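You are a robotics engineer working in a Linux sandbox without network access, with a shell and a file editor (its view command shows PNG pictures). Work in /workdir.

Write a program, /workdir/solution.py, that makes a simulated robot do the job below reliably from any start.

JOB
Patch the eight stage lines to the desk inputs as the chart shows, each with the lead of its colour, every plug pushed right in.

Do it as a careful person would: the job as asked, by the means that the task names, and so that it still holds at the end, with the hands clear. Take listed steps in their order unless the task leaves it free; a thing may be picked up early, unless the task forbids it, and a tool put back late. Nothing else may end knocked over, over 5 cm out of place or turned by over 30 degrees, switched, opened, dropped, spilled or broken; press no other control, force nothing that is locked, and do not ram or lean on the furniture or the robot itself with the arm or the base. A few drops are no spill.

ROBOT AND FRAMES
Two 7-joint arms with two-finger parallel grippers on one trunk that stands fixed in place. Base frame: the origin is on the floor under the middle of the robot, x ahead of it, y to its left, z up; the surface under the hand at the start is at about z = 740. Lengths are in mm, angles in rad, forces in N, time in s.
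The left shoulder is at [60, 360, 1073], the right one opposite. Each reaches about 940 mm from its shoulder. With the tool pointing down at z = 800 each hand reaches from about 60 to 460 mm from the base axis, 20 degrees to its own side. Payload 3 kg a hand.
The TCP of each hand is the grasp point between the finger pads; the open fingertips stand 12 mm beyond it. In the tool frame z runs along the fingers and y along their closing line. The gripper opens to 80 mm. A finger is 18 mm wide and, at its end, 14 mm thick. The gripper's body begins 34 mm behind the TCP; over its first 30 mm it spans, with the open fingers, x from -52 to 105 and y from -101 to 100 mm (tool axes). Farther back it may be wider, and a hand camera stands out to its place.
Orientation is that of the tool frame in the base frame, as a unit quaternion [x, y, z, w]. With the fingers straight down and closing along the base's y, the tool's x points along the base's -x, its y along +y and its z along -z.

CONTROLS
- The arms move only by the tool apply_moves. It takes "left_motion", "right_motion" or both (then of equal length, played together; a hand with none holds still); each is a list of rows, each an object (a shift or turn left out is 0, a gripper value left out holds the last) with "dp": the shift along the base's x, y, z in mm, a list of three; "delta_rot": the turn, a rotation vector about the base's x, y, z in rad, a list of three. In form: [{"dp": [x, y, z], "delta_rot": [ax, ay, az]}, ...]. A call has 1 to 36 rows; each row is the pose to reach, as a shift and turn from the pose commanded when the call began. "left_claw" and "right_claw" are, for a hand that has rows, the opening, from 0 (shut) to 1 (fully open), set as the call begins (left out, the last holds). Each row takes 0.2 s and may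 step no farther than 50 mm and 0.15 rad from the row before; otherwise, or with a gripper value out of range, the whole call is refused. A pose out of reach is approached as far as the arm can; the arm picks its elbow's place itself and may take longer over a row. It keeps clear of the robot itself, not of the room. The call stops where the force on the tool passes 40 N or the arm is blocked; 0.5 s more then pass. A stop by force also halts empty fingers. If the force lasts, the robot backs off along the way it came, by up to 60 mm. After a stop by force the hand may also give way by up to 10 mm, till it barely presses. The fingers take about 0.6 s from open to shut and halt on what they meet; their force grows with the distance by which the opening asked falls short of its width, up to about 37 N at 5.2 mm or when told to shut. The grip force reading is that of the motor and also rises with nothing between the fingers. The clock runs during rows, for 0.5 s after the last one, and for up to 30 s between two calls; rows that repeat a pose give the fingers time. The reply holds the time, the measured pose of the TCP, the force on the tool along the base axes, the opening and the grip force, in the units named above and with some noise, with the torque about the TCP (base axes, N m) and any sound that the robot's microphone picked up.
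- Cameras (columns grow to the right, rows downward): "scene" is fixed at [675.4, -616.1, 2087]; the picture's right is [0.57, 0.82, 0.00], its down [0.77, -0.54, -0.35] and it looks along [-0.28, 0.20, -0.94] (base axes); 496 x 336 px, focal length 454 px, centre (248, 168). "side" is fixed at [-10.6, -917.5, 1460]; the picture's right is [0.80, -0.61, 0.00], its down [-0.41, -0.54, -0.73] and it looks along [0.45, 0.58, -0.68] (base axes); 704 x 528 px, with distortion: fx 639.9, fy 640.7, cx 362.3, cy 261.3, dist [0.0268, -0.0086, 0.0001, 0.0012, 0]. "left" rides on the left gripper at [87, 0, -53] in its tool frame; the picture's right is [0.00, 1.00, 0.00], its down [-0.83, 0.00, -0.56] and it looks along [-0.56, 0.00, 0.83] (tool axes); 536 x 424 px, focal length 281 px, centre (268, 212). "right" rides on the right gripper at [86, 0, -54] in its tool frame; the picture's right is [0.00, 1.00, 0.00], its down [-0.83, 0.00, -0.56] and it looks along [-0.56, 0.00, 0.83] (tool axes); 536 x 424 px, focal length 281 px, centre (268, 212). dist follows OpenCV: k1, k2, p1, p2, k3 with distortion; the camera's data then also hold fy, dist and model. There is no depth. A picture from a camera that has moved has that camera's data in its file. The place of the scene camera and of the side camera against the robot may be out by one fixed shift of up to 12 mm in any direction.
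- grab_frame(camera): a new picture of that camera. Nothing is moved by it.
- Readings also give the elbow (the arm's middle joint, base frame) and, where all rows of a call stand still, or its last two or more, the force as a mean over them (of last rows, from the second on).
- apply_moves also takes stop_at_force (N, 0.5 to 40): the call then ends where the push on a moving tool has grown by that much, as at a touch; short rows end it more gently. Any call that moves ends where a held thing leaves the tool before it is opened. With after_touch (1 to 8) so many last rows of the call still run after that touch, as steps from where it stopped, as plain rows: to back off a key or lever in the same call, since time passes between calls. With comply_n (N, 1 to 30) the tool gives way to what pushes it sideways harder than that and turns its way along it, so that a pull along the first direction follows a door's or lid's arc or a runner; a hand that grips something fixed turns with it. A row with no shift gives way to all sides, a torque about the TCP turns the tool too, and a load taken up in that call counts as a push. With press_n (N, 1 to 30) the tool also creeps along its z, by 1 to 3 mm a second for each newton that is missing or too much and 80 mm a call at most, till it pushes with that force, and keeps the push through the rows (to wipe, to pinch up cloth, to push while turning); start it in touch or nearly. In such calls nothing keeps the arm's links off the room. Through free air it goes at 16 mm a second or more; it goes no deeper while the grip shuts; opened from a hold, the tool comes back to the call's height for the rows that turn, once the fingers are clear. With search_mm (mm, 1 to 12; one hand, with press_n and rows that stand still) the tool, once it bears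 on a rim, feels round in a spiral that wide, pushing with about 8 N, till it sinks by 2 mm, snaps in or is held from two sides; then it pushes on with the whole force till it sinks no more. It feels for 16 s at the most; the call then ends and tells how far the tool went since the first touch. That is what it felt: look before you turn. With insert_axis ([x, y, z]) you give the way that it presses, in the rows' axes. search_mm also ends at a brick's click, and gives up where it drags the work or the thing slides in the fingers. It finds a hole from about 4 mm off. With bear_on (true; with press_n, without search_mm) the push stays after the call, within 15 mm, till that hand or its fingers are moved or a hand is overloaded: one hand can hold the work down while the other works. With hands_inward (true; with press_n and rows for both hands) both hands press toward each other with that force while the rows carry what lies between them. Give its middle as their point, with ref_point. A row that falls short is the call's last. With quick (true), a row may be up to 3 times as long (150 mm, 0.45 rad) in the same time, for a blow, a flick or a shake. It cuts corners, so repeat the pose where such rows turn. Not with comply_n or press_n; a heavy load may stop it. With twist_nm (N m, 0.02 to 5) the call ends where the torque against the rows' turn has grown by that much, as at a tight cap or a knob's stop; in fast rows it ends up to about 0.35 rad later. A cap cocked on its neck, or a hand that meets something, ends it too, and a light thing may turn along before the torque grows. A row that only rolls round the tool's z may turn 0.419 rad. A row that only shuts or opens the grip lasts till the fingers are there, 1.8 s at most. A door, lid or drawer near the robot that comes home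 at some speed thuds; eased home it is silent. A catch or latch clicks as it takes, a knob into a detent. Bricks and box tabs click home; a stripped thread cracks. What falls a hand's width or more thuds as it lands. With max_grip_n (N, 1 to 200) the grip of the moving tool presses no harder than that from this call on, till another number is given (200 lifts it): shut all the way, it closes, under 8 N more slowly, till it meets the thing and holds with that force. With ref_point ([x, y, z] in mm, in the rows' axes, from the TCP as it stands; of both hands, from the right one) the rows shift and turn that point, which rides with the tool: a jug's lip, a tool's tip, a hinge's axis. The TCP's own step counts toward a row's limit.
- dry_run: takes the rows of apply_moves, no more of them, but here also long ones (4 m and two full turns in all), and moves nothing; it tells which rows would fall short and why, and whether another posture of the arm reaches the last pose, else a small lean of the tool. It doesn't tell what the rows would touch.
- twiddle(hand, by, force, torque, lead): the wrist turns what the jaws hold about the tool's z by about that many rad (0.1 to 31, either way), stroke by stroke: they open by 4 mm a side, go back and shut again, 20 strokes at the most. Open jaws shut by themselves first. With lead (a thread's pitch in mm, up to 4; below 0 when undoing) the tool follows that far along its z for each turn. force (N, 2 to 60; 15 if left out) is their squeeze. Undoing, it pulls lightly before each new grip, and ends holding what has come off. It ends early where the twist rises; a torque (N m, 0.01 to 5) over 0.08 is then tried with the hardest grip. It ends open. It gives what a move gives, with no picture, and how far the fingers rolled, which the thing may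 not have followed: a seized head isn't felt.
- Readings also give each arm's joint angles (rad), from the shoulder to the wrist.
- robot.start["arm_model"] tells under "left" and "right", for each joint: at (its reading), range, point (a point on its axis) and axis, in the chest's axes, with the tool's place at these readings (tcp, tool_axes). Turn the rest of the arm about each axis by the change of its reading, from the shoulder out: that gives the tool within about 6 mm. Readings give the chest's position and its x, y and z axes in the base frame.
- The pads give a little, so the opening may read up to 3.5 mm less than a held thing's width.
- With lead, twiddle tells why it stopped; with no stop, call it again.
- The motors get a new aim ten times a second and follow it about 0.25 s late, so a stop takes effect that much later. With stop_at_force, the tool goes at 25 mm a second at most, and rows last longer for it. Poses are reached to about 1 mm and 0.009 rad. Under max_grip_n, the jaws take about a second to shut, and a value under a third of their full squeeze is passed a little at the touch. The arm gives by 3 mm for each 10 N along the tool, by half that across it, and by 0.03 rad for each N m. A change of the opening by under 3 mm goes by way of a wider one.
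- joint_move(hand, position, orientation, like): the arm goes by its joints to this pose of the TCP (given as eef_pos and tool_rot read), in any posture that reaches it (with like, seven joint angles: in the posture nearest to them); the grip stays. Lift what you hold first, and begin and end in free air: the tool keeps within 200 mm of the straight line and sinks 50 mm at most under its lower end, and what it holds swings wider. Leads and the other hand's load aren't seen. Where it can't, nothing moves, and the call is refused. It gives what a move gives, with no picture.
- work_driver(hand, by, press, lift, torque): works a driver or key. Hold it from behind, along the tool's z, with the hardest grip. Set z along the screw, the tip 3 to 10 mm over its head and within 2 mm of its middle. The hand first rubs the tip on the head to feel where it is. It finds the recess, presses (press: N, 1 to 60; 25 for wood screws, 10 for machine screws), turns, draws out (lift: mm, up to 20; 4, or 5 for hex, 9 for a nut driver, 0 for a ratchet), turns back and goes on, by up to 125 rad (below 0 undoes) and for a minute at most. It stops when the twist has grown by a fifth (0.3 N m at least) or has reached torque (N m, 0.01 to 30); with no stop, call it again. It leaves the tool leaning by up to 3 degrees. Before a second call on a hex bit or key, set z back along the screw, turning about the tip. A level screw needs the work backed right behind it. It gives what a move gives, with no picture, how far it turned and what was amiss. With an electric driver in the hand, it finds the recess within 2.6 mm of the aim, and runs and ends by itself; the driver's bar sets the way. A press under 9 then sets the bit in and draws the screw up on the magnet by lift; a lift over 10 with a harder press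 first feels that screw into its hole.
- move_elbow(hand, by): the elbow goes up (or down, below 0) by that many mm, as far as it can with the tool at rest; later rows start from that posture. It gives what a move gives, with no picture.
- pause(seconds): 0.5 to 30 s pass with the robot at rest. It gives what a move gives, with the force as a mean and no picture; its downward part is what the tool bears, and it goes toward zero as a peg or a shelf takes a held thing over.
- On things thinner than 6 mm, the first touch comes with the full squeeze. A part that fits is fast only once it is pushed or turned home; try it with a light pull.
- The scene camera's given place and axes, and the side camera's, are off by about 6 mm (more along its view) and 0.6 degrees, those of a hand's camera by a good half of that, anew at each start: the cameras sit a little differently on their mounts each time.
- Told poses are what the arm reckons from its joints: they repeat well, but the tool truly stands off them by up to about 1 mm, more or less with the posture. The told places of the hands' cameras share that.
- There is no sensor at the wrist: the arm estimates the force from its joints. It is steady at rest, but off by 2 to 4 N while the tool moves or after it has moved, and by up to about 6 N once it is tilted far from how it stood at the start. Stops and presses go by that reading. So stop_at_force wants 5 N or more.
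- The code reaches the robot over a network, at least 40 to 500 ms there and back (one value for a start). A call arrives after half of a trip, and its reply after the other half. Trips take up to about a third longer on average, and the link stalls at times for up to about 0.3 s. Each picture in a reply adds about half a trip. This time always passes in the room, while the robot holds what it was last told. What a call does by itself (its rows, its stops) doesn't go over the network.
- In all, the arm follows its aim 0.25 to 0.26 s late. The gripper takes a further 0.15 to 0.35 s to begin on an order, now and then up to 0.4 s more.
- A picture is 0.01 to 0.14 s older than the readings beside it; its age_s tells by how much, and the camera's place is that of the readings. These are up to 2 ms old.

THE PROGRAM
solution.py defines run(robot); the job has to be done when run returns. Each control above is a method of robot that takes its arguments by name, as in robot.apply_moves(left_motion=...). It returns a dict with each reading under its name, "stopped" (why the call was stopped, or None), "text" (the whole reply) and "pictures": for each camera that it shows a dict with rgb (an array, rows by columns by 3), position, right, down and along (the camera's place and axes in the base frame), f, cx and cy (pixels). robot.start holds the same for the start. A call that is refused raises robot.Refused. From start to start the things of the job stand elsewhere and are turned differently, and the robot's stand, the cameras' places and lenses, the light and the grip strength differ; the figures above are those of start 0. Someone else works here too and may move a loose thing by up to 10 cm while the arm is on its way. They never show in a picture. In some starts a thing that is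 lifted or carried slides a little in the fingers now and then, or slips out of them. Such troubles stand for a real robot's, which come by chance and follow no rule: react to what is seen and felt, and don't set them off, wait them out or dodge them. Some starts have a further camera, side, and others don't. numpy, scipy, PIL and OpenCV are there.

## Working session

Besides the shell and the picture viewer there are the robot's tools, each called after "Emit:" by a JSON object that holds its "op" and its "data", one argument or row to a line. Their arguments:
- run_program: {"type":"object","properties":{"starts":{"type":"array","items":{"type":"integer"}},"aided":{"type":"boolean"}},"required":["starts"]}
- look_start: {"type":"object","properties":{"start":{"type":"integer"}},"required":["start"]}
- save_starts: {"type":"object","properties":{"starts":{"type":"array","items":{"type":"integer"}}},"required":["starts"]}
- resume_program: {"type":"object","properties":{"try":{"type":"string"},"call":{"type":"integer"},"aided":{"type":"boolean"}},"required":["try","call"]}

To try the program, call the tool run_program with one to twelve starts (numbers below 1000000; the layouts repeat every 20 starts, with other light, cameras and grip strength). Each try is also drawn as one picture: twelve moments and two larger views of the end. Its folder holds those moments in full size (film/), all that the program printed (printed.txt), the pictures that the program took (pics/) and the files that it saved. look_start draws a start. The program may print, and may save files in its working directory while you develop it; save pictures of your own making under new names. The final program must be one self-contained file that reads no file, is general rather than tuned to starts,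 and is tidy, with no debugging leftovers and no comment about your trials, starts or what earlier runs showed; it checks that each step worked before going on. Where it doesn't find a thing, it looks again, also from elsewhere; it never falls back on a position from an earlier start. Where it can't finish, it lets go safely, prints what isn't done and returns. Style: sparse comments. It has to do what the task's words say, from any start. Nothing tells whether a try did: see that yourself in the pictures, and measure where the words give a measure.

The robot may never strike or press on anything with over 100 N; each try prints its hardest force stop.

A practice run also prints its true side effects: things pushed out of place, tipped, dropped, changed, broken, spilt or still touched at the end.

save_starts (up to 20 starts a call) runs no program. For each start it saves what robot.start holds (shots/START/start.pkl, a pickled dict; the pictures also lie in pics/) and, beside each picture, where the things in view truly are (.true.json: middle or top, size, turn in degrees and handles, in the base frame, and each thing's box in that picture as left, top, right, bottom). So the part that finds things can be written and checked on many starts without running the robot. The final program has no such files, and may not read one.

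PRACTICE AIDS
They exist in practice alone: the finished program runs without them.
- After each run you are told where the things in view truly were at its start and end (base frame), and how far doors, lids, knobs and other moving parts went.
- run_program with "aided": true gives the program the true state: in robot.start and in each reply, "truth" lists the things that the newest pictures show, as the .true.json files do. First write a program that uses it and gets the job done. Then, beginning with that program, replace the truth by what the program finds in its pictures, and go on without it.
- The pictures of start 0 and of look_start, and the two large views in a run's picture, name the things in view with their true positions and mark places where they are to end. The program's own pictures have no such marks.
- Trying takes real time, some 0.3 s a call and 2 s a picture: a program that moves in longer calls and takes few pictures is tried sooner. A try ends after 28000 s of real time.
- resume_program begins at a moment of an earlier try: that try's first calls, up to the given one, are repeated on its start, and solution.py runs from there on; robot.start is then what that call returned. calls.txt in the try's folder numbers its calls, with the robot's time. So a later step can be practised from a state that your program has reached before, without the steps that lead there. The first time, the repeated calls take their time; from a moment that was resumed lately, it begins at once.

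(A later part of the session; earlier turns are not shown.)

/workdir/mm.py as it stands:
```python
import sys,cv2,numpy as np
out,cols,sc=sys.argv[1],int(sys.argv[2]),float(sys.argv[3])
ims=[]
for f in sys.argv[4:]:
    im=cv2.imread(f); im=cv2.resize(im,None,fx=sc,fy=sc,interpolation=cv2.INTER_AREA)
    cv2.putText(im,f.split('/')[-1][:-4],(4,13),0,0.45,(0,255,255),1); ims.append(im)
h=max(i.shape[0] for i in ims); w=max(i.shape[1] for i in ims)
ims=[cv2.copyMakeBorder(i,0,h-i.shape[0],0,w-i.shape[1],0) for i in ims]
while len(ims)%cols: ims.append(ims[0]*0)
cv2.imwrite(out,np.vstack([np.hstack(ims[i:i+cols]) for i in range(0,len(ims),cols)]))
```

```bash
cd /workdir; sed -n 360,720p src/d_job.py; cat src/z_debug.py; cat ev.sh sl.sh
```

```text
    def style(self, colour):
        """A hand that stays nearly square to the box pushes the loops of other leads back from the jack."""
        y = JACKS[self.chart[colour][1], 1]
        if any(np.prod(JACKS[list(self.chart[other]), 1] - y) < 0 for other in PALETTE if self.done(other)):
            return UNDER_A_LOOP
        return ALONG_THE_WALL if y < -2 * PITCH else IN_THE_OPEN

    def wall_spot(self, colour):
        """Where along the box's near wall this lead's plugs are swung upright."""
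        return min(JACKS[self.chart[colour][1], 1] + 40, 136)

    def in_lane(self, colour):
        """For the other loose leads that lie in the lane ahead of this one's spot: (nearest y, colour)."""
        points = [(self.box.local(plug.at(s)), other) for other, plugs in self.last_seen.items() if other != colour
                  for plug in plugs for s in (0, BOOT_END)]
        return sorted((y, other) for (x, y, _), other in points if x < LANE_X + 35 and y > self.wall_spot(colour) - 70)

    def lay_out(self, colour, x):
        """Lift the whole lead, and trail its other plug along the lane before the box."""
        y = self.wall_spot(colour)
        land = max(min([y + 290, 400] + [ahead - 45 for ahead, _ in self.in_lane(colour)]), y + 140)
        (x0, y0, _), yaw, _ = self.station()
        self.last_seen[colour] = []
        self.move(*self.route(([x0, y0, CARRY_Z], yaw, 0)), step=35)
        self.move(*self.route(([LANE_X, y0, CARRY_Z], yaw, 0), ([x, land, CARRY_Z], TRAIL_YAW, 0)), hold=2)
        self.check_hold()
        self.note('hanging')
        arc = [([x, land + (y - land) * t, z], TRAIL_YAW, 0) for t, z in ((0.1, 265), (0.35, 225), (0.7, 150), (0.93, 95))]
        self.move(*self.route(*arc), step=30)
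        self.check_hold()
        self.note('laid')

    def bring_round(self, y):
        """Lift a lead's second plug high enough for the hand to turn clear of the cable, and turn it."""
        (x0, y0, _), yaw, tilt = self.station()
        top = np.array([LANE_X - 10, np.clip(y0, y - 90, y + 75), 155])
        if not self.hand.shift(30 * UP, stop_at_force=8):
            raise Trouble('the lead is caught')
        for higher, swing in ((0, 10), (25, 45), (0, -35)):
            if (self.creep((top + higher * UP, np.clip(yaw + swing, -95, 200), tilt))
                    and self.creep(([top[0], (top[1] + y) / 2, 140 + higher], 0.25 * yaw, 28), ([top[0], y, 100], 0, 36))):
                return self.check_hold()
            self.note('snag', self.look(), [], self.here())
            self.check_hold()
            self.creep(([(x0 + top[0]) / 2, top[1], 80], yaw, tilt), limit=12)
        raise Trouble('the lead is caught')

    def upright(self, y):
        """Swing the plug upright in the fingers, with its tip against the box's near wall."""
        tip = np.array([-BOX_SIDE - SHAFT_R, y, -16.0])
        poses = []
        for t in (0, 0, 0.15, 0.3, 0.45, 0.6, 0.75, 0.88, 1):
            lean, rot = np.radians(50 - 48.5 * t), self.box.tool(0, 40 - 44 * t)
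            pad = tip + GRIP_AT * np.array([-np.sin(lean), 0, np.cos(lean)]) - [0 if poses else 14, 0, 0]
            poses.append((self.box.world(pad) - PAD_DEPTH * rot[:, 2], rot))
        self.move(*self.route((self.box.local(poses[0][0]) + [-8, 0, 40], 0, 36)), poses[0], stop_at_force=10)
        self.check_hold()
        self.note('at wall')
        self.move(*poses[1:], hold=1, stop_at_force=14)
        self.note('upright')
        self.hand.shift(self.box.axes @ [-6, 0, 0], hold=3, opening=0, max_grip_n=FULL_GRIP)
        self.check_hold()

    def look_at_held(self):
        """One picture, as a view in the tool's frame and as a view of the room."""
        self.check_hold()
        picture = self.hand.picture()
        return View({**picture, **self.hand.camera}, self.mount), View(picture, self.mount)

    def carry(self, colour, jack, tethered):
        """Take the upright plug to its jack, turning the hand so that the lead's loop stands untwisted."""
        far, near = JACKS[list(self.chart[colour]), 1]
        yaw = self.style(colour).yaw if not tethered else FAR_YAW if far > near else BACK_YAW
        level = CROSS_Z if tethered else 80
        (x0, y0, _), yaw0, _ = self.station()
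        over = (JACKS[jack] + level * UP, yaw, 0)
        if not self.creep(([x0, y0 if tethered else JACKS[jack, 1], level], yaw0, 0), over):
            self.note('snag', self.look(), [], self.here())
            self.rise()
            if not self.creep((JACKS[jack] + CROSS_Z * UP, yaw, 0)):
                raise Trouble('the lead is caught')
        self.lower_to(jack, yaw)

    def lower_to(self, jack, yaw):
        for _ in range(2):
            if self.creep((JACKS[jack] + 84 * UP, yaw, 0), limit=12):
                break

    def sweep(self, mouth, rot, bearing):
        """Push cables away from a jack with the held plug, coming down beside it and circling it."""
        def beside(angle, height=2.0):
            return mouth + SWEEP_R * self.box.axes @ -toward_camera(bearing + angle) + height * UP, rot

        self.hand.go(beside(0, 20), beside(0), *[beside(a) for a in range(180, 541, 45)], stop_at_force=7)
        self.hand.go((np.r_[self.hand.pos[:2], mouth[2] + 3], rot), (mouth + 3 * UP, rot), hold=1, stop_at_force=14)

    def enter(self, colour, jack, yaw, held, bearing):
        """Set the held plug's tip into the jack; returns the pose that has the tip level with the rim."""
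        reach = None
        for attempt in range(4):
            in_hand, view = self.look_at_held()
            plug = held_plug(held + [in_hand], colour, reach)
            self.note('held', in_hand, [plug], plug.tip, round(np.degrees(plug.axis[0]), 1))
            if plug.score < 0.2 or not 46 < plug.tip[2] < 78:
                raise Trouble('the plug does not stand right in the fingers')
            rot = self.box.tool(yaw)
            rot = turn(np.cross(rot @ plug.axis, UP)) @ rot
            mouth = self.box_in(view).world(JACKS[jack]) - rot @ plug.tip
            if bearing is None or attempt:
                self.hand.go((mouth + 7 * UP, rot), hold=1, stop_at_force=14)
            else:
                self.sweep(mouth, rot, bearing)
                self.note('swept', self.look(), [], bearing)
            self.hand.go((mouth - 12 * UP, rot), stop_at_force=10)
            depth = mouth[2] - self.hand.measured()[0][2]
            self.note('entered', round(depth, 1))
            if depth < 8.5 and attempt >= 2:
                self.hand.go(hold=2, press_n=18, search_mm=5, insert_axis=[0, 0, -1])
                depth, mouth[:2] = mouth[2] - self.hand.pos[2] - max(depth, 0), self.hand.pos[:2]
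            if depth >= 8.5:
                return mouth, rot
            reach, held = plug.tip[2] - depth if -4 < depth and attempt < 2 else None, []
            self.move((mouth + 16 * UP, rot))
        raise Trouble('the plug does not find its jack')

    def push_home(self, mouth, rot):
        """Push the plug in, with a new grip if it has slid; True if it snapped home."""
        for push in (37, 41, 45):
            stopped = not self.hand.go((mouth - push * UP, rot), step=4, hold=1, stop_at_force=30)
            snapped = self.hand.heard('snap')
            if snapped or stopped or self.hand.read('force')[2] > 23:
                break
        travel = mouth - self.hand.measured()[0]
        self.note('pushed', snapped, -travel @ rot, self.hand.read('force'))
        if snapped or travel[2] < 22:
            return snapped
        self.loosen()
        self.hand.go((np.r_[self.hand.pos[:2], self.box.origin[2] + SEATED_Z + 4], rot), stop_at_force=12)
        self.hand.go(opening=0, max_grip_n=FULL_GRIP, hold=2)
        self.hand.shift(-11 * UP, step=4, hold=1, stop_at_force=24)
        return self.hand.heard('snap')

    def draw_out(self):
        """Twist the held plug out of its jack."""
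        (place, yaw, _), sounds = self.station(), self.hand.sounds
        way = [(place + z * UP, yaw + swing, 0) for z, swing in ((8, -20), (18, 10), (30, -15), (52, 0))]
        self.hand.go(*self.route(*way), hold=3)
        self.hand.sounds = sounds
        self.check_hold()

    def seat(self, colour, jack, held):
        """Press the held plug home. A cable under its collar blocks it: then draw it out, turn and sweep."""
        first_yaw = self.station()[1]
        share = 1.0 if colour in self.seated.values() else 0.3
        self.hand.heard('snap')
        for count, (swing, bearing) in enumerate(((0, None), *RETRIES)):
            yaw = np.clip(first_yaw + share * swing, -90, 180)
            if count:
                self.note('blocked', self.look(), [])
                self.draw_out()
                self.creep((JACKS[jack] + 125 * UP, self.station()[1], 0), (JACKS[jack] + CROSS_Z * UP, yaw, 0))
                self.lower_to(jack, yaw)
            snapped = self.push_home(*self.enter(colour, jack, yaw, [] if count else held, bearing))
            if snapped:
                break
        if not snapped and self.here()[2] > SEATED_Z + 6:
            self.draw_out()
            raise Trouble('the plug does not go in')
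        self.seated[jack] = colour
        (self.blocked.discard if snapped else self.blocked.add)(jack)
        self.note('in', JACK_NAMES[jack], snapped)
        self.release()
        self.unwind()

    def loosen(self):
        self.hand.go((np.r_[self.hand.pos[:2], self.hand.measured()[0][2]], self.hand.rot), opening=20, hold=3)

    def release(self):
        """Let go of a seated plug, and lift the hand out from among the leads."""
        self.loosen()
        self.carrying = False
        pos, rot = self.hand.pos, self.hand.rot
        self.hand.go((pos + 28 * UP, rot), (pos + 45 * UP + 12 * rot[:, 0], rot), stop_at_force=6)
        self.rise()

    def take_seated(self, jack, lift=0.0):
        """Grip the plug in a jack, with no cable beside it; False, with the hand clear again, if there is none."""
        for yaw, opening in ((90, 26), (-65, 21), (40, 20), (125, 21)):
            self.fly(JACKS[jack] + 80 * UP, yaw, opening=opening)
            self.hand.go(self.pose(JACKS[jack] + (SEATED_Z + lift) * UP, yaw), stop_at_force=20)
            self.hand.go(opening=0, max_grip_n=FULL_GRIP)
            width = self.hand.read('gripper_width')
            self.note('took', yaw, width)
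            if 11 < width < 13.9:
                return True
            low = self.here()[2] < SEATED_Z + lift + 6
            self.release()
            if width <= 11 and low:
                return False
        raise Trouble('cables are in the way of the plug')

    def press_home(self, jack):
        """Press on a plug from above with the shut fingers; where they meet nothing, the jack is empty."""
        self.fly(JACKS[jack] + 100 * UP, 90, opening=0)
        if self.creep((JACKS[jack] + 35 * UP, 90, 0), limit=20):
            del self.seated[jack]
        self.note('PRESS', self.look(), [], JACK_NAMES[jack], self.here(), self.hand.read('force'))
        self.tugged.discard(jack)
        self.rise()

    def pull_out(self, jack):
        self.note('PULL', JACK_NAMES[jack])
        there = self.take_seated(jack, 4.0 * (jack in self.blocked))
        del self.seated[jack]
        if not there:
            raise Trouble('the jack is empty')
        self.carrying = True
        self.draw_out()

    def let_go(self):
        """Put down whatever is held, in the lane unless its lead is caught, and lift the hand clear."""
        (x, y, z), yaw, _ = self.station()
        if self.carrying and self.hand.read('gripper_width') > 2 and z > 15:
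            level = min(max(z, 100 * self.over_box([x, y], 15)), max(z - 40, 100))
            if self.creep(([x, y, level], yaw, 0), limit=6) and self.hand.read('force')[2] > -5:
                self.creep(([LANE_X, np.clip(y + 50, -130, 250), level], yaw, 0), limit=6)
            x, y, _ = self.here()
            self.creep(([x, y, 66 if self.over_box([x, y], 15) else 20], np.clip(yaw, 0, 100), 0), limit=9)
        self.carrying = False
        self.hand.go(opening=26, hold=4)
        self.rise()

    # The job

    def secure(self, enough):
        """Press in again the plugs that were tugged at or seem to stand out; returns the jacks that stay in doubt."""
        jacks = set(self.seated)
        for presses_left in (3, 2, 1, 0):
            jacks = (jacks | self.tugged) & (set(self.seated) - self.blocked)
            tugged = jacks & self.tugged if presses_left else set()
            lifts = self.inspect(sorted(jacks - tugged), enough)
            if presses_left == 3:
                jacks = tugged | {jack for jack, lift in lifts.items() if lift is None or lift > LOOSE / 2}
            else:
                jacks = tugged | {jack for jack, lift in lifts.items() if (lift or 0) > LOOSE}
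            for jack in sorted(jacks) if presses_left else ():
                with suppress(Trouble):
                    self.press_home(jack)
        return jacks

    def done(self, colour):
        return all(jack in self.seated for jack in self.chart[colour])

    def take_back(self, colour, jack):
        """Take a lead's only plug out again and lay the lead out anew; a lead that is caught goes back in."""
        self.pull_out(jack)
        place, yaw, _ = self.station()
        if not self.creep((place + 90 * UP, yaw, 0), ([LANE_X, place[1], 260], yaw, 0), limit=6):
            self.creep((np.r_[place[:2], max(self.here()[2] - 40, place[2])], yaw, 0), (place, yaw, 0), limit=14)
            self.seat(colour, jack, [])
            raise Trouble('the lead is caught')
        self.lay_out(colour, AFRESH_X)

    def plug_one(self, colour, afresh):
        """Put the lead's next plug in; afresh, take out the one that is in and lay the lead out again."""
        far, near = self.chart[colour]
        anchor = next((jack for jack in (near, far) if jack in self.seated), None)
        tethered = anchor is not None and not afresh
        self.unwind()
        if tethered:
            self.pick(self.find_partner(colour, anchor))
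            self.bring_round(self.wall_spot(colour))
        elif anchor is None:
            self.pick(self.find_lead(colour))
            self.lay_out(colour, self.style(colour).trail_x)
        else:
            self.take_back(colour, anchor)
        if tethered or anchor is None:
            self.upright(self.wall_spot(colour))
        jack = far if tethered and anchor == near else near
        held = self.look_at_held()[0]
        self.carry(colour, jack, tethered)
        self.seat(colour, jack, [held])

    def reseat(self, jack):
        colour = self.seated[jack]
        self.pull_out(jack)
        self.seat(colour, jack, [])

    def attempt(self, step, *what):
        """Take a step, and clear up after it; returns the trouble that ended it and whether a plug was held then."""
        outcome = None, False
        try:
            step(*what)
        except (Trouble, self.robot.Refused) as trouble:
            self.note('TROUBLE', self.look(), [], trouble)
            outcome = trouble, self.carrying
            self.let_go()
        if self.hand.heard('pop'):
            self.secure(0.3)
        return outcome

    def patch(self, colour):
        stuck = 0
        for _ in range(8):
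            if self.done(colour):
                return
            trouble, held = self.attempt(self.plug_one, colour, stuck >= 2)
            stuck = 0 if trouble is None else stuck % 2 + (0 if held else 2 if isinstance(trouble, OutOfReach) else 1)

    def next_colour(self, todo):
        """From right to left, but first a lead that lies where that one is to be laid out."""
        colour = max(todo, key=lambda c: self.chart[c][1])
        return next((other for y, other in self.in_lane(colour) if other in todo and y < JACKS[self.chart[colour][1], 1] + 240), colour)

    def work(self):
        """Patch all leads; returns the jacks whose plugs may not be right in."""
        self.survey()
        for _ in range(3):
            todo = [colour for colour in PALETTE if not self.done(colour)]
            while todo and len(self.seated) < 2 * LEADS:
                colour = self.next_colour(todo)
                todo.remove(colour)
                self.note('=====', colour)
                self.missed.clear()
                self.patch(colour)
            for jack in sorted(self.blocked):
                if jack in self.seated:
                    self.attempt(self.reseat, jack)
            self.note('===== inspection')
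            doubtful = self.secure(0.7)
            if len(self.seated) >= 2 * LEADS and not self.blocked:
                break
        self.note('end', self.look(), [])
        self.fly([-60, 0, 280], 0, opening=80)
        return sorted(self.blocked.union(doubtful))


def run(robot):
    job = Job(robot)
    try:
        for jack in job.work():
            print(f'Not done: the plug in jack {JACK_NAMES[jack]} may not be right in.')
    except (Trouble, robot.Refused) as trouble:
        print(f'Gave up: {trouble}.')
        if job.chart:
            job.let_go()
    left = [colour for colour in PALETTE if not (job.chart and job.done(colour))]
    print(f'Not done: the {", ".join(left)} lead.' if left else 'All eight leads are patched.')


# ---- development wrapper ----
import pickle as _pk, time as _tm
np.set_printoptions(precision=1, suppress=True, linewidth=220)
_log = open('log.txt', 'w', buffering=1)
_state = {'n': 0, 'call': 0, 't0': _tm.time(), 'job': None}


class _Robot:
    def __init__(self, robot):
        self._r, self.start, self.Refused = robot, robot.start, robot.Refused

    def __getattr__(self, name):
        def call(**kw):
            o = getattr(self._r, name)(**kw)
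            _state['call'] += 1
            if 'right_eef_pos' in o and name != 'grab_frame':
                extra = [l for l in o['text'].split('\n') if not l.startswith(('time', 'left_', 'right_', 'chest', 'right joints', 'left joints', 'stops so'))]
                job = _state['job']
                p = np.array(o['right_eef_pos'])
                p = job.box.local(p) if job and job.box else p
                rows = len(kw.get('right_motion', []))
                print(f"    #{_state['call']} {name} t={o['time']:.1f} real={_tm.time() - _state['t0']:.0f} rows={rows} p={p} F={o['right_force']} w={o['right_gripper_width']} q={np.round(o['right_joint angles'], 1).tolist()}", *extra, file=_log)
            elif name == 'dry_run':
                print(f"    #{_state['call']} dry {o['text']}", file=_log)
            if 'truth' in o:
                _state['truth'] = o['truth']
            return o
        return call


def _note(self, *what):
    _state['job'] = self
    what = list(what)
    if len(what) > 1 and isinstance(what[1], View):
        _state['n'] += 1
        view, plugs = what[1], what[2]
        name = f"n{_state['n']:03d}_{what[0].replace(' ', '_')}"
        pic = dict(rgb=view.rgb, f=view.f, cx=view.centre[0] + .5, cy=view.centre[1] + .5, position=view.told_pos,
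                   right=view.told_axes[:, 0], down=view.told_axes[:, 1], along=view.told_axes[:, 2])
        _pk.dump(dict(pictures={'right': pic}, mount=self.mount, box=(self.box.origin, self.box.yaw), pose=self.hand.measured(),
                      plugs=[(p.tip, p.axis, p.score, p.colour) for p in plugs], seated=dict(self.seated), truth=_state.get('truth'),
                      width=self.hand.read('gripper_width')), open(name + '.pkl', 'wb'))
        im = view.rgb.copy()
        pr = np.array([(0, 2), (2, 3.175), (30, 3.175), (30, 7), (35, 7), (61, 7), (64, 4.5), (72, 3.3)], float)
        s, r = np.r_[pr[:, 0], pr[::-1, 0]], np.r_[pr[:, 1], -pr[::-1, 1]]
        for p in plugs:
            uv = view.project(on_plug(view, p.tip[None], p.axis[None], s, r, 90 + 0 * s)[0])
            cv2.polylines(im, [np.rint(uv * 16).astype(np.int32)], True, (255, 0, 255), 1, cv2.LINE_AA, 4)
        cv2.imwrite(name + '.jpg', im[:, :, ::-1])
        what[0:3] = [name, [(p.colour, self.box.local(p.middle).round() if what[0] != 'held' else '', 'hd', round(np.degrees(np.arctan2(-p.axis[1], -p.axis[0]))), 'sl', round(np.degrees(np.arcsin(p.axis[2]))), round(p.score, 2)) for p in plugs]]
    elif what[0] in _SIDE_NOTES and 'side' in self.robot.start['pictures']:
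        _state['n'] += 1
        cv2.imwrite(f"n{_state['n']:03d}_side_{what[0].replace(' ', '_')}.jpg", self.robot.grab_frame(camera='side')['pictures']['side']['rgb'][:, :, ::-1])
    print(*what, file=_log)


Job.note = _note
_run = run


import os as _os
_START = int(_os.getcwd().split('start')[-1]) if 'start' in _os.getcwd() else -1


def run(robot):
    globals().update(_VARIANTS.get(_START, {}))
    _run(_Robot(robot))
    print('real', round(_tm.time() - _state['t0']))


def _restore(robot, path, yaw):
    job = Job(_Robot(robot))
    o = _pk.load(open('/workdir/runs/' + path, 'rb'))
    job.mount, job.box, job.seated, job.yaw = o['mount'], Box(*o['box']), o['seated'], yaw
    job.chart = {'red': (0, 9), 'orange': (1, 8), 'yellow': (5, 11), 'green': (2, 12), 'blue': (4, 14), 'purple': (3, 10), 'white': (6, 15), 'grey': (7, 13)}
    _state['job'] = job
    return job
#!/bin/bash
# ev.sh run starts... : events only
r=$1; shift
for s in "$@"; do echo "--- $s"; grep -nE '^=====|TROUBLE|snag|^PRESS|^PULL|MOVED|^no grip|pop|thud|passed its limit|^entered -?[0-7]\.|pushed False|swept' runs/${r}_start$s/log.txt | sed -E 's/apply_moves t=[0-9.]+ real=[0-9]+ //; s/ q=\[[^]]*\]//; s/\(the readings.*//; s/array//g; s/  */ /g; s/stopped in row ([0-9]+) \(right hand\): the force on the tool/stop\1/' | cut -c1-${W:-130} | awk '/=====/{printf "\n%s | ",$0; next}{printf "%s | ",$0}'; echo; done
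#!/bin/bash
# sl.sh run start from to : short log
sed -n "$3,$4p" runs/$1_start$2/log.txt | sed -E 's/apply_moves t=[0-9.]+ real=[0-9]+ rows=[0-9]+ //; s/\(the readings.*//; s/; the commanded.*//; s/array//g; s/  */ /g; s/stopped in row ([0-9]+) \(right hand\): the force on the tool/stop\1/; s/changed by as much as was asked/F/; s/\[ /[/g' | if [ -z "$Q" ]; then sed -E 's/ q=\[[^]]*\]//'; else cat; fi | cut -c1-${W:-200}
```

```bash
cd /workdir; grep -n "met something" runs/022_start52/log.txt | head; W=70 ./ev.sh 022 52 | tail -12 | cut -c1-2500
```

```text
857:n153_TROUBLE [] the hand met something above the plug
871:n157_TROUBLE [] the hand met something above the plug
885:n161_TROUBLE [] the hand met something above the plug
899:n165_TROUBLE [] the hand met something above the plug
1042:n207_TROUBLE [] the hand met something above the plug
1056:n211_TROUBLE [] the hand met something above the plug
1070:n215_TROUBLE [] the hand met something above the plug
1084:n219_TROUBLE [] the hand met something above the plug
98:===== blue | 
170:===== yellow | 234:entered 1.6 | 242:pushed False [ 1. 0.2 21.1] [-2.6, -1.8, -3.3] | 251:entered 1.5 | 257:entered -1.3 | 263:entered 1.1 | 
271:===== grey | 283:n037_TROUBLE [] the plug is not where it was seen | 297:n041_TROUBLE [] no plug between the fingers | 309:n045_TROUBLE [] the plug is not where it was seen | 323:n050_TROUBLE [] the plug is not where it was seen | 334:n054_TROUBLE [] the plug is not where it was seen | 346:n058_TROUBLE [] the plug is not where it was seen | 360:n063_TROUBLE [] the plug is not where it was seen | 363:n064_snag [] [ 9.6 267.6 113.6] [0.5, 0.3, -1.4] | 379:n069_TROUBLE [] the plug is not where it was seen | 
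382:===== green | 453:n078_snag [] [32.1 40.1 98.6] [1.1, -0.2, -3.2] | 
456:===== purple | 520:entered 1.1 | 526:entered -1.1 | 
539:===== red | 586: #468 rows=1 p=[-129.7 203.7 -35.6] F=[0.3, -0.4, 2.3] w=18.0 stop | 589:n096_TROUBLE [] the lead is caught | 
625:===== orange | 
696:===== inspection | 
827:===== grey | 836:n147_TROUBLE [] the plug is not where it was seen | 857:n153_TROUBLE [] the hand met something above the plug | 871:n157_TROUBLE [] the hand met something above the plug | 885:n161_TROUBLE [] the hand met something above the plug | 899:n165_TROUBLE [] the hand met something above the plug | 902:n166_snag [] [ 36. -239.9 159.7] [0.6, -0.5, 0.4] | 916:n171_TROUBLE [] the plug is not where it was seen | 927:n175_TROUBLE [] the plug is not where it was seen | 941:n180_TROUBLE [] the plug is not where it was seen | 
944:===== inspection | 
1016:===== grey | 1028:n203_TROUBLE [] the plug is not where it was seen | 1042:n207_TROUBLE [] the hand met something above the plug | 1056:n211_TROUBLE [] the hand met something above the plug | 1070:n215_TROUBLE [] the hand met something above the plug | 1084:n219_TROUBLE [] the hand met something above the plug | 1098:n224_TROUBLE [] the plug is not where it was seen | 1118:n231_TROUBLE [] the plug is not where it was seen | 1133:n236_TROUBLE [] the plug is not where it was seen | 
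1136:===== inspection | 
```

```bash
cd /workdir; Q=1 W=330 ./sl.sh 022 52 843 886; sed -n 856p runs/022_start52/log.txt; python3 mm.py tmp/o.png 2 1.3 runs/022_start52/n150*.jpg runs/022_start52/n151*.jpg runs/022_start52/n152*.jpg runs/022_start52/n153*.jpg
```

```text
 #653 p=[-85.1 150. 170.2] F=[0.7, 0.0, 0.2] w=80.0 q=[0.4, 0.1, 0.3, 2.2, 0.3, 1.2, 0.6]
 box 0.89 0.61 [1.1 -0.7 0. ] 0.01
n149_lead []
 #655 p=[-85.2 -98.9 170.2] F=[2.7, -3.0, -0.6] w=80.0 q=[0.2, -0.3, 0.1, 2.6, 0.1, 1.2, 0.2]
 box 1.0 0.69 [0.8 0.3 0. ] -0.01
n150_lead [('grey', ([1., -236., -41.]), 'hd', 90, 'sl', 0, 0.55)]
 #657 p=[1. -241.5 170.8] F=[0.9, 0.0, -0.3] w=42.0 q=[0.0, -0.3, -0.2, 2.7, -0.0, 0.7, -0.4]
 #658 p=[0.4 -241.9 79.7] F=[0.6, -2.2, 1.3] w=42.0 q=[0.1, -0.0, -0.2, 2.8, 0.1, 0.3, -0.4]
n151_side []
 #660 p=[0.7 -240.8 79.5] F=[1.7, -1.1, 0.3] w=42.0 q=[0.1, -0.0, -0.2, 2.7, -0.0, 0.5, -1.7]
n152_pick [('grey', ([0., -234., -41.]), 'hd', 90, 'sl', -1, 0.5)]
 #662 dry every row is in reach
grip 0.0 [0. -240.5 -35.5] [89.5 -1. 0. 0. 1.2 42. ] 0
 #663 p=[0.4 -239.7 -22.4] F=[-0.7, 0.4, 0.9] w=42.0 q=[0.0, 0.3, -0.1, 2.7, 0.3, 0.2, -1.9] stop4 F
n153_TROUBLE [] the hand met something above the plug
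 #665 p=[-0.2 -240.5 -22.3] F=[-1.5, -2.0, 0.6] w=26.0 q=[0.0, 0.3, -0.1, 2.7, 0.3, 0.2, -1.9]
 #666 p=[-0.5 -240.6 169.9] F=[2.2, -1.2, -0.4] w=26.0 q=[0.1, -0.3, -0.2, 2.7, -0.1, 0.8, -1.6]
 #667 p=[39.4 -236.5 170.3] F=[1.7, -3.3, 0.6] w=80.0 q=[-0.0, 0.1, -0.0, 2.2, -0.0, 1.3, -0.1]
 box 0.52 0.84 [0.2 0.3 0. ] 0.06
n154_lead [('grey', ([-0., -235., -41.]), 'hd', 90, 'sl', -1, 0.52)]
 #669 p=[-1. -243.1 169.8] F=[3.1, -1.0, -0.3] w=42.0 q=[-0.0, -0.3, -0.1, 2.7, 0.0, 0.6, -0.4]
 #670 p=[-1.4 -242.8 79.7] F=[1.1, -0.3, 0.8] w=42.0 q=[-0.0, -0.1, -0.1, 2.8, 0.1, 0.3, -0.5]
n155_side []
 #672 p=[-0.6 -242.4 79.5] F=[0.0, -1.1, -0.3] w=42.0 q=[0.0, -0.0, -0.2, 2.7, -0.0, 0.5, -1.7]
n156_pick [('grey', ([0., -234., -41.]), 'hd', 90, 'sl', -1, 0.51)]
 #674 dry every row is in reach
grip 0.0 [-0. -240.6 -35.6] [89.6 -0.7 0. 0. 1.2 42. ] 0
 #675 p=[-1. -241.9 -22.8] F=[0.5, -0.5, 1.3] w=42.0 q=[-0.0, 0.3, -0.1, 2.7, 0.2, 0.2, -1.9] stop4 F
n157_TROUBLE [] the hand met something above the plug
 #677 p=[-1.1 -241. -22.9] F=[1.0, -1.9, 0.7] w=26.0 q=[-0.0, 0.3, -0.1, 2.7, 0.2, 0.2, -1.9]
 #678 p=[-1.1 -241.2 169.5] F=[0.4, 0.9, -0.7] w=26.0 q=[0.0, -0.3, -0.2, 2.7, -0.1, 0.8, -1.7]
 #679 p=[40. -235.2 170.2] F=[1.4, -2.0, 0.2] w=80.0 q=[-0.1, 0.1, -0.0, 2.2, -0.0, 1.3, -0.1]
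 box 0.54 0.84 [-0.2 0.8 0. ] 0.04
n158_lead [('grey', ([38., -234., -40.]), 'hd', 89, 'sl', 6, 0.51)]
 #681 p=[37.6 -240.1 169.7] F=[1.0, 0.2, 0.4] w=42.0 q=[-0.1, -0.2, -0.0, 2.6, 0.0, 0.6, -0.4]
 #682 p=[38.2 -239.5 80.1] F=[-0.3, -1.2, -0.3] w=42.0 q=[-0.1, 0.0, -0.0, 2.7, 0.1, 0.4, -0.4]
n159_side []
 #684 p=[38. -239.1 79.7] F=[0.6, -1.1, -1.6] w=42.0 q=[-0.1, 0.1, -0.0, 2.6, -0.2, 0.5, -1.5]
n160_pick [('grey', ([38., -234., -41.]), 'hd', 89, 'sl', 0, 0.5)]
 #686 dry every row is in reach
grip 0.0 [38.2 -240.7 -35.6] [89.2 0.3 0. 0. 1.2 42. ] 0
 #687 p=[40.3 -240.3 -24.3] F=[-1.1, -2.1, 2.7] w=42.0 q=[-0.1, 0.4, 0.0, 2.5, -0.0, 0.2, -1.6] stop4 F
n161_TROUBLE [] the hand met something above the plug
 #689 p=[38.2 -240.5 -24.2] F=[-1.1, -2.3, 1.6] w=26.0 q=[-0.1, 0.4, 0.0, 2.6, -0.0, 0.2, -1.6]
    #663 apply_moves t=1674.0 real=3242 rows=4 p=[   0.4 -239.7  -22.4] F=[-0.7, 0.4, 0.9] w=42.0 q=[0.0, 0.3, -0.1, 2.7, 0.3, 0.2, -1.9] stopped in row 4 (right hand): the force on the tool changed by as much as was asked; the commanded pose now lies on the row's line, as far along as the tool got
```

View /workdir/tmp/o.png

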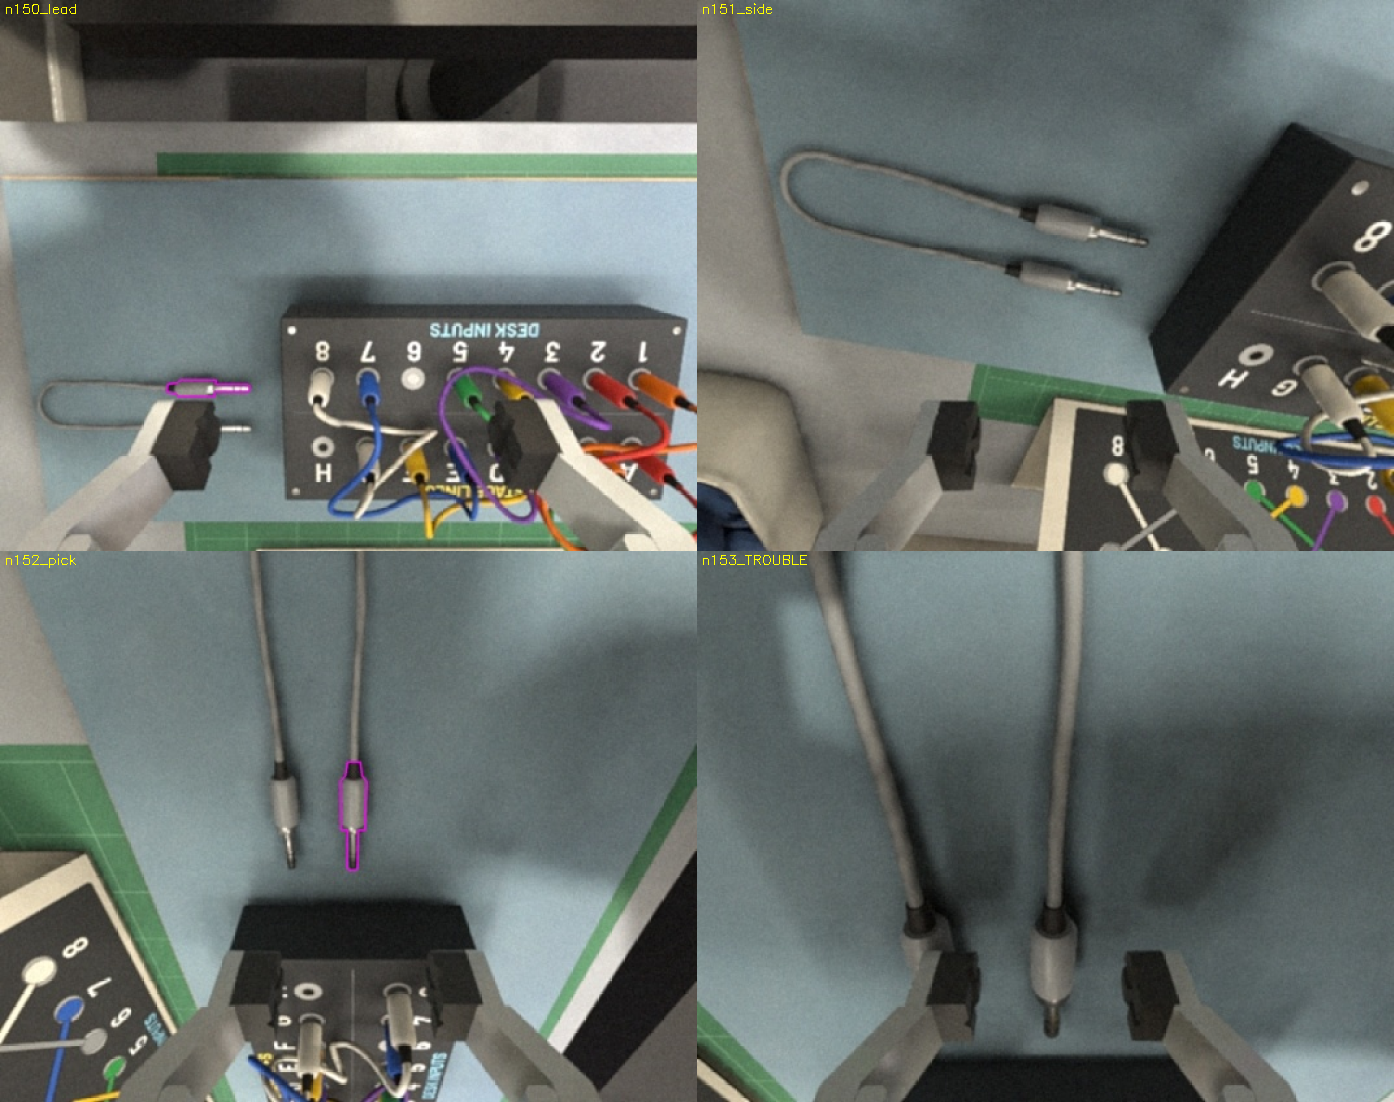

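```bash
cd /workdir; nproc; W=90 ./ev.sh 022 55 54 57 | cut -c1-3000; grep -h "_held" runs/022_start55/log.txt | cut -c1-150
```

```text
2
--- 55

11:===== white | 82:n009_snag [] [ 26.1 -84.8 65.3] [-1.8, -1.1, -1.1] | 
85:===== blue | 156:n018_snag [] [ 30.1 -27.8 139. ] [-2.4, 0.4, 1.1] | 
159:===== yellow | 188:entered 0.2 | 194:entered 1.2 | 200:entered -1.2 | 236:entered 0.5 | 242:entered 1.0 | 248:entered 0.3 | 251:pushed False [-0.9 -0.2 21.6] [-0.1, -3.2, -4.1] | 260:entered 2.5 | 266:entered 0.1 | 272:entered 0.1 | 279:entered 6.0 | 282:n036_TROUBLE [] the plug does not find its jack | 300:n040_TROUBLE [] no plug between the fingers | 315:n044_TROUBLE [] no plug between the fingers | 318:PULL 4 | 324: #259 rows=16 p=[-28.1 17.4 81.6] F=[-3.7, -0.1, 0.6] w=1.6 heard: pop | 325:n045_TROUBLE [] no plug between the fingers | 340:n049_TROUBLE [] no plug between the fingers | 351:no grip Grip(cost=np.float64(15.677941100135612), pos=([ 354.1, -241. , 766.4]), rot=( | 354:n053_TROUBLE [] the plug lies where the hand cannot grip it | 379:n062_TROUBLE [] the lead is not in sight | 
382:===== grey | 453:n071_snag [] [ 26. -117.8 59.3] [-3.6, 1.7, -4.9] | 456:n072_snag [] [ 26.7 -117.1 66.1] [-2.6, 2.6, -3.5] | 
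461:===== green | 482:n076_TROUBLE [] the arm did not get there | 516:entered -0.2 | 522:entered -0.0 | 525:n083_TROUBLE [] the plug does not stand right in the fingers | 539:n087_TROUBLE [] the plug is not where it was seen | 555:n091_TROUBLE [] no plug between the fingers | 568:n095_TROUBLE [] the hand met something above the plug | 600:entered -0.5 | 606:entered -1.2 | 612:entered -0.0 | 620:n102_snag [] [-30.4 -4.3 84.3] [-2.9, -2.5, -4.2] | 623:n103_snag [] [-30. -3.9 80.6] [-1.1, -2.5, -2.9] | 636:no grip Grip(cost=np.float64(15.731593848990302), pos=([ 373.7, -259.3, 797.3]), rot=( | 639:n107_TROUBLE [] the plug lies where the hand cannot grip it | 642:PULL 5 | 648: #518 rows=16 p=[-27.8 -16.9 81.8] F=[-0.2, -1.9, -1.7] w=12.8 heard: pop | 661:entered 0.5 | 667:entered 0.2 | 673:entered -0.7 | 
681:===== purple | 710:entered -0.1 | 716:entered 0.2 | 722:entered 1.2 | 766:n121_snag [] [26.1 9.7 72.9] [-3.0, 2.0, -2.8] | 769:n122_snag [] [24.3 9.6 68.1] [-3.5, 1.7, -4.3] | 772:n123_snag [] [21. 9.4 65.9] [-4.7, 1.0, -5.3] | 775:n124_snag [] [20.9 6.4 63.6] [-3.6, 1.4, -3.5] | 
778:===== red | 807:entered 2.1 | 813:entered -1.2 | 819:entered 0.7 | 
861:===== orange | 
932:===== inspection | 
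1060:===== yellow | 1069:no grip Grip(cost=np.float64(30.232161685087803), pos=([ 360.2, -217.5, 766.5]), rot= | 1072:n178_TROUBLE [] the plug lies where the hand cannot grip it | 1083:no grip Grip(cost=np.float64(31.006642166492714), pos=([ 360.2, -216.8, 766.6]), rot= | 1086:n182_TROUBLE [] the plug lies where the hand cannot grip it | 1111:n191_TROUBLE [] the lead is not in sight | 1136:n200_TROUBLE [] the lead is not in sight | 1161:n209_TROUBLE [] the lead is not in sight | 1186:n218_TROUBLE [] the lead is not in sight | 1211:n227_TROUBLE [] the lead is not in sight | 1222:no grip Grip(cost=np.float64(35.65679097496306), pos=([ 368.5, -203.4, 763.5]), rot=( | 1225:n231_TROUBLE [] the plug lies where the hand cannot grip it | 
1228:===== green | 
1263:===== inspection | 
1374:===== yellow | 1389:n269_TROUBLE [] no plug between the fingers | 1400:no grip Grip(cost=np.float64(13.176873522721229), pos=([ 355.5, -189.8, 765.3]), rot= | 1403:n273_TROUBLE [] the plug lies where the hand cannot grip it | 1428:n282_TROUBLE [] the lead is not in sight | 1453:n291_TROUBLE [] the lead is not in sight | 1478:n300_TROUBLE [] the lead is not in sight | 1503:n309_TROUBLE [] the lead is not in sight | 1528:n318_TROUBLE [] the lead is not in sight | 1553:n327_TROUBLE [] the lead is not in sight | 
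1556:===== inspection | 1634: #1228 rows=2 p=[-25.3 -85.3 57.5] F=[-2.4, -0.1, 6.1] w=0.0 stop2 passed its limit a | 
--- 54

11:===== white | 82:n009_snag [] [ 27.8 -84.9 72.2] [-1.7, -0.7, -2.2] | 
85:===== blue | 149:entered 4.1 | 
162:===== yellow | 226:entered -1.0 | 239:n028_snag [] [ 29.2 -52.3 68.3] [-3.5, -2.0, -1.6] | 
242:===== grey | 311:n037_snag [] [ 32.4 -127. 87.9] [-3.4, -0.1, -2.8] | 
314:===== green | 
385:===== purple | 
456:===== red | 520:entered 4.5 | 
533:===== orange | 
604:===== inspection | 
--- 57

11:===== white | 65:n008_TROUBLE [] the arm did not get there | 
101:===== blue | 130:entered 0.8 | 136:entered -0.7 | 142:entered 1.5 | 
185:===== yellow | 214:entered 2.3 | 220:entered 1.5 | 226:entered -0.8 | 269:n033_snag [] [ 26.7 -50.9 63.3] [-0.8, 0.5, -1.9] | 
272:===== grey | 
343:===== green | 410:pushed False [ 0.6 -2.4 28. ] [-2.4, -0.7, 27.0] | 430:n052_snag [] [26.3 49.8 54.1] [-0.9, 2.1, -2.8] | 
433:===== purple | 462:entered 0.1 | 468:entered -0.5 | 
517:===== red | 546:entered 1.9 | 552:entered -1.8 | 558:entered 1.6 | 
598:===== orange | 
669:===== inspection | 
n004_held [('white', '', 'hd', 0, 'sl', -89, 0.63)] [ 1.7 -0.9 61.2] -1.1
n008_held [('white', '', 'hd', 0, 'sl', -89, 0.65)] [ 2.4 -0.8 62.1] -1.1
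n013_held [('blue', '', 'hd', 0, 'sl', -89, 0.54)] [ 0.6 -0.6 63.2] -0.6
n017_held [('blue', '', 'hd', 0, 'sl', -89, 0.6)] [ 1.5 -0.9 67.4] -1.5
n022_held [('yellow', '', 'hd', 0, 'sl', -88, 0.46)] [ 2.8 -0.8 58.6] -2.0
n023_held [('yellow', '', 'hd', 0, 'sl', -88, 0.48)] [ 2.7 -0.8 58.5] -1.7
n024_held [('yellow', '', 'hd', 0, 'sl', -89, 0.46)] [ 3.4 -0.9 57.4] -0.8
n028_held [('yellow', '', 'hd', 0, 'sl', -88, 0.39)] [ 2.6 -0.9 59. ] -1.7
n029_held [('yellow', '', 'hd', 0, 'sl', -90, 0.4)] [ 0.9 -1.3 58.7] -0.4
n030_held [('yellow', '', 'hd', -180, 'sl', -86, 0.25)] [ 0.7 -1.6 57.9] 3.9
n032_held [('yellow', '', 'hd', -180, 'sl', -85, 0.32)] [-4.7 -1.  63.8] 5.1
n033_held [('yellow', '', 'hd', -180, 'sl', -86, 0.22)] [-2.3 -0.7 61.3] 4.1
n034_held [('yellow', '', 'hd', -180, 'sl', -86, 0.2)] [-2.4 -0.6 61.3] 3.5
n035_held [('yellow', '', 'hd', -180, 'sl', -89, 0.27)] [-0.4 -0.9 64.1] 0.7
n066_held [('grey', '', 'hd', 0, 'sl', -89, 0.58)] [ 2.6 -1.2 60.9] -1.5
n070_held [('grey', '', 'hd', 0, 'sl', -89, 0.46)] [ 1.8 -0.  59.4] -1.2
n080_held [('green', '', 'hd', 0, 'sl', -87, 0.44)] [ 4.5 -1.2 62.5] -3.5
n081_held [('green', '', 'hd', 0, 'sl', -87, 0.21)] [ 4.2 -0.3 62.5] -3.3
n082_held [('green', '', 'hd', 0, 'sl', -89, 0.19)] [ 2.5 -0.4 62.6] -1.4
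n099_held [('green', '', 'hd', 0, 'sl', -84, 0.47)] [ 7.7 -1.5 67.2] -5.7
n100_held [('green', '', 'hd', 0, 'sl', -88, 0.5)] [ 3.4 -1.3 67.6] -2.0
n101_held [('green', '', 'hd', 0, 'sl', -87, 0.51)] [ 2.9 -1.3 68.7] -2.7
n108_held [('green', '', 'hd', 0, 'sl', -90, 0.4)] [ 0.9 -0.7 59.6] -0.2
n109_held [('green', '', 'hd', 0, 'sl', -90, 0.36)] [ 1.5 -1.  59.2] -0.5
n110_held [('green', '', 'hd', 0, 'sl', -89, 0.38)] [ 2.3 -1.  59.1] -1.1
n114_held [('purple', '', 'hd', 0, 'sl', -87, 0.43)] [ 3.9 -0.8 59.7] -3.4
n115_held [('purple', '', 'hd', 0, 'sl', -86, 0.43)] [ 3.8 -0.8 59.8] -3.6
n116_held [('purple', '', 'hd', 0, 'sl', -87, 0.42)] [ 3.6 -0.9 59.6] -3.0
n120_held [('purple', '', 'hd', 0, 'sl', -89, 0.46)] [ 1.5 -0.8 64.2] -1.4
n128_held [('red', '', 'hd', 0, 'sl', -88, 0.52)] [ 2.8 -1.4 63.2] -1.7
n129_held [('red', '', 'hd', 0, 'sl', -89, 0.56)] [ 4.2 -1.7 61.1] -0.6
n130_held [('red', '', 'hd', 0, 'sl', -88, 0.57)] [ 3.5 -1.6 62.3] -1.5
n134_held [('red', '', 'hd', 0, 'sl', -89, 0.58)] [ 2.1 -0.9 69. ] -1.4
n138_held [('orange', '', 'hd', 0, 'sl', -89, 0.69)] [ 2.2 -0.9 65.5] -1.1
n142_held [('orange', '', 'hd', 0, 'sl', -89, 0.48)] [ 2.2 -0.3 69.1] -1.3
n235_held [('green', '', 'hd', 0, 'sl', -89, 0.5)] [ 1.8 -1.  69.4] -0.9
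```

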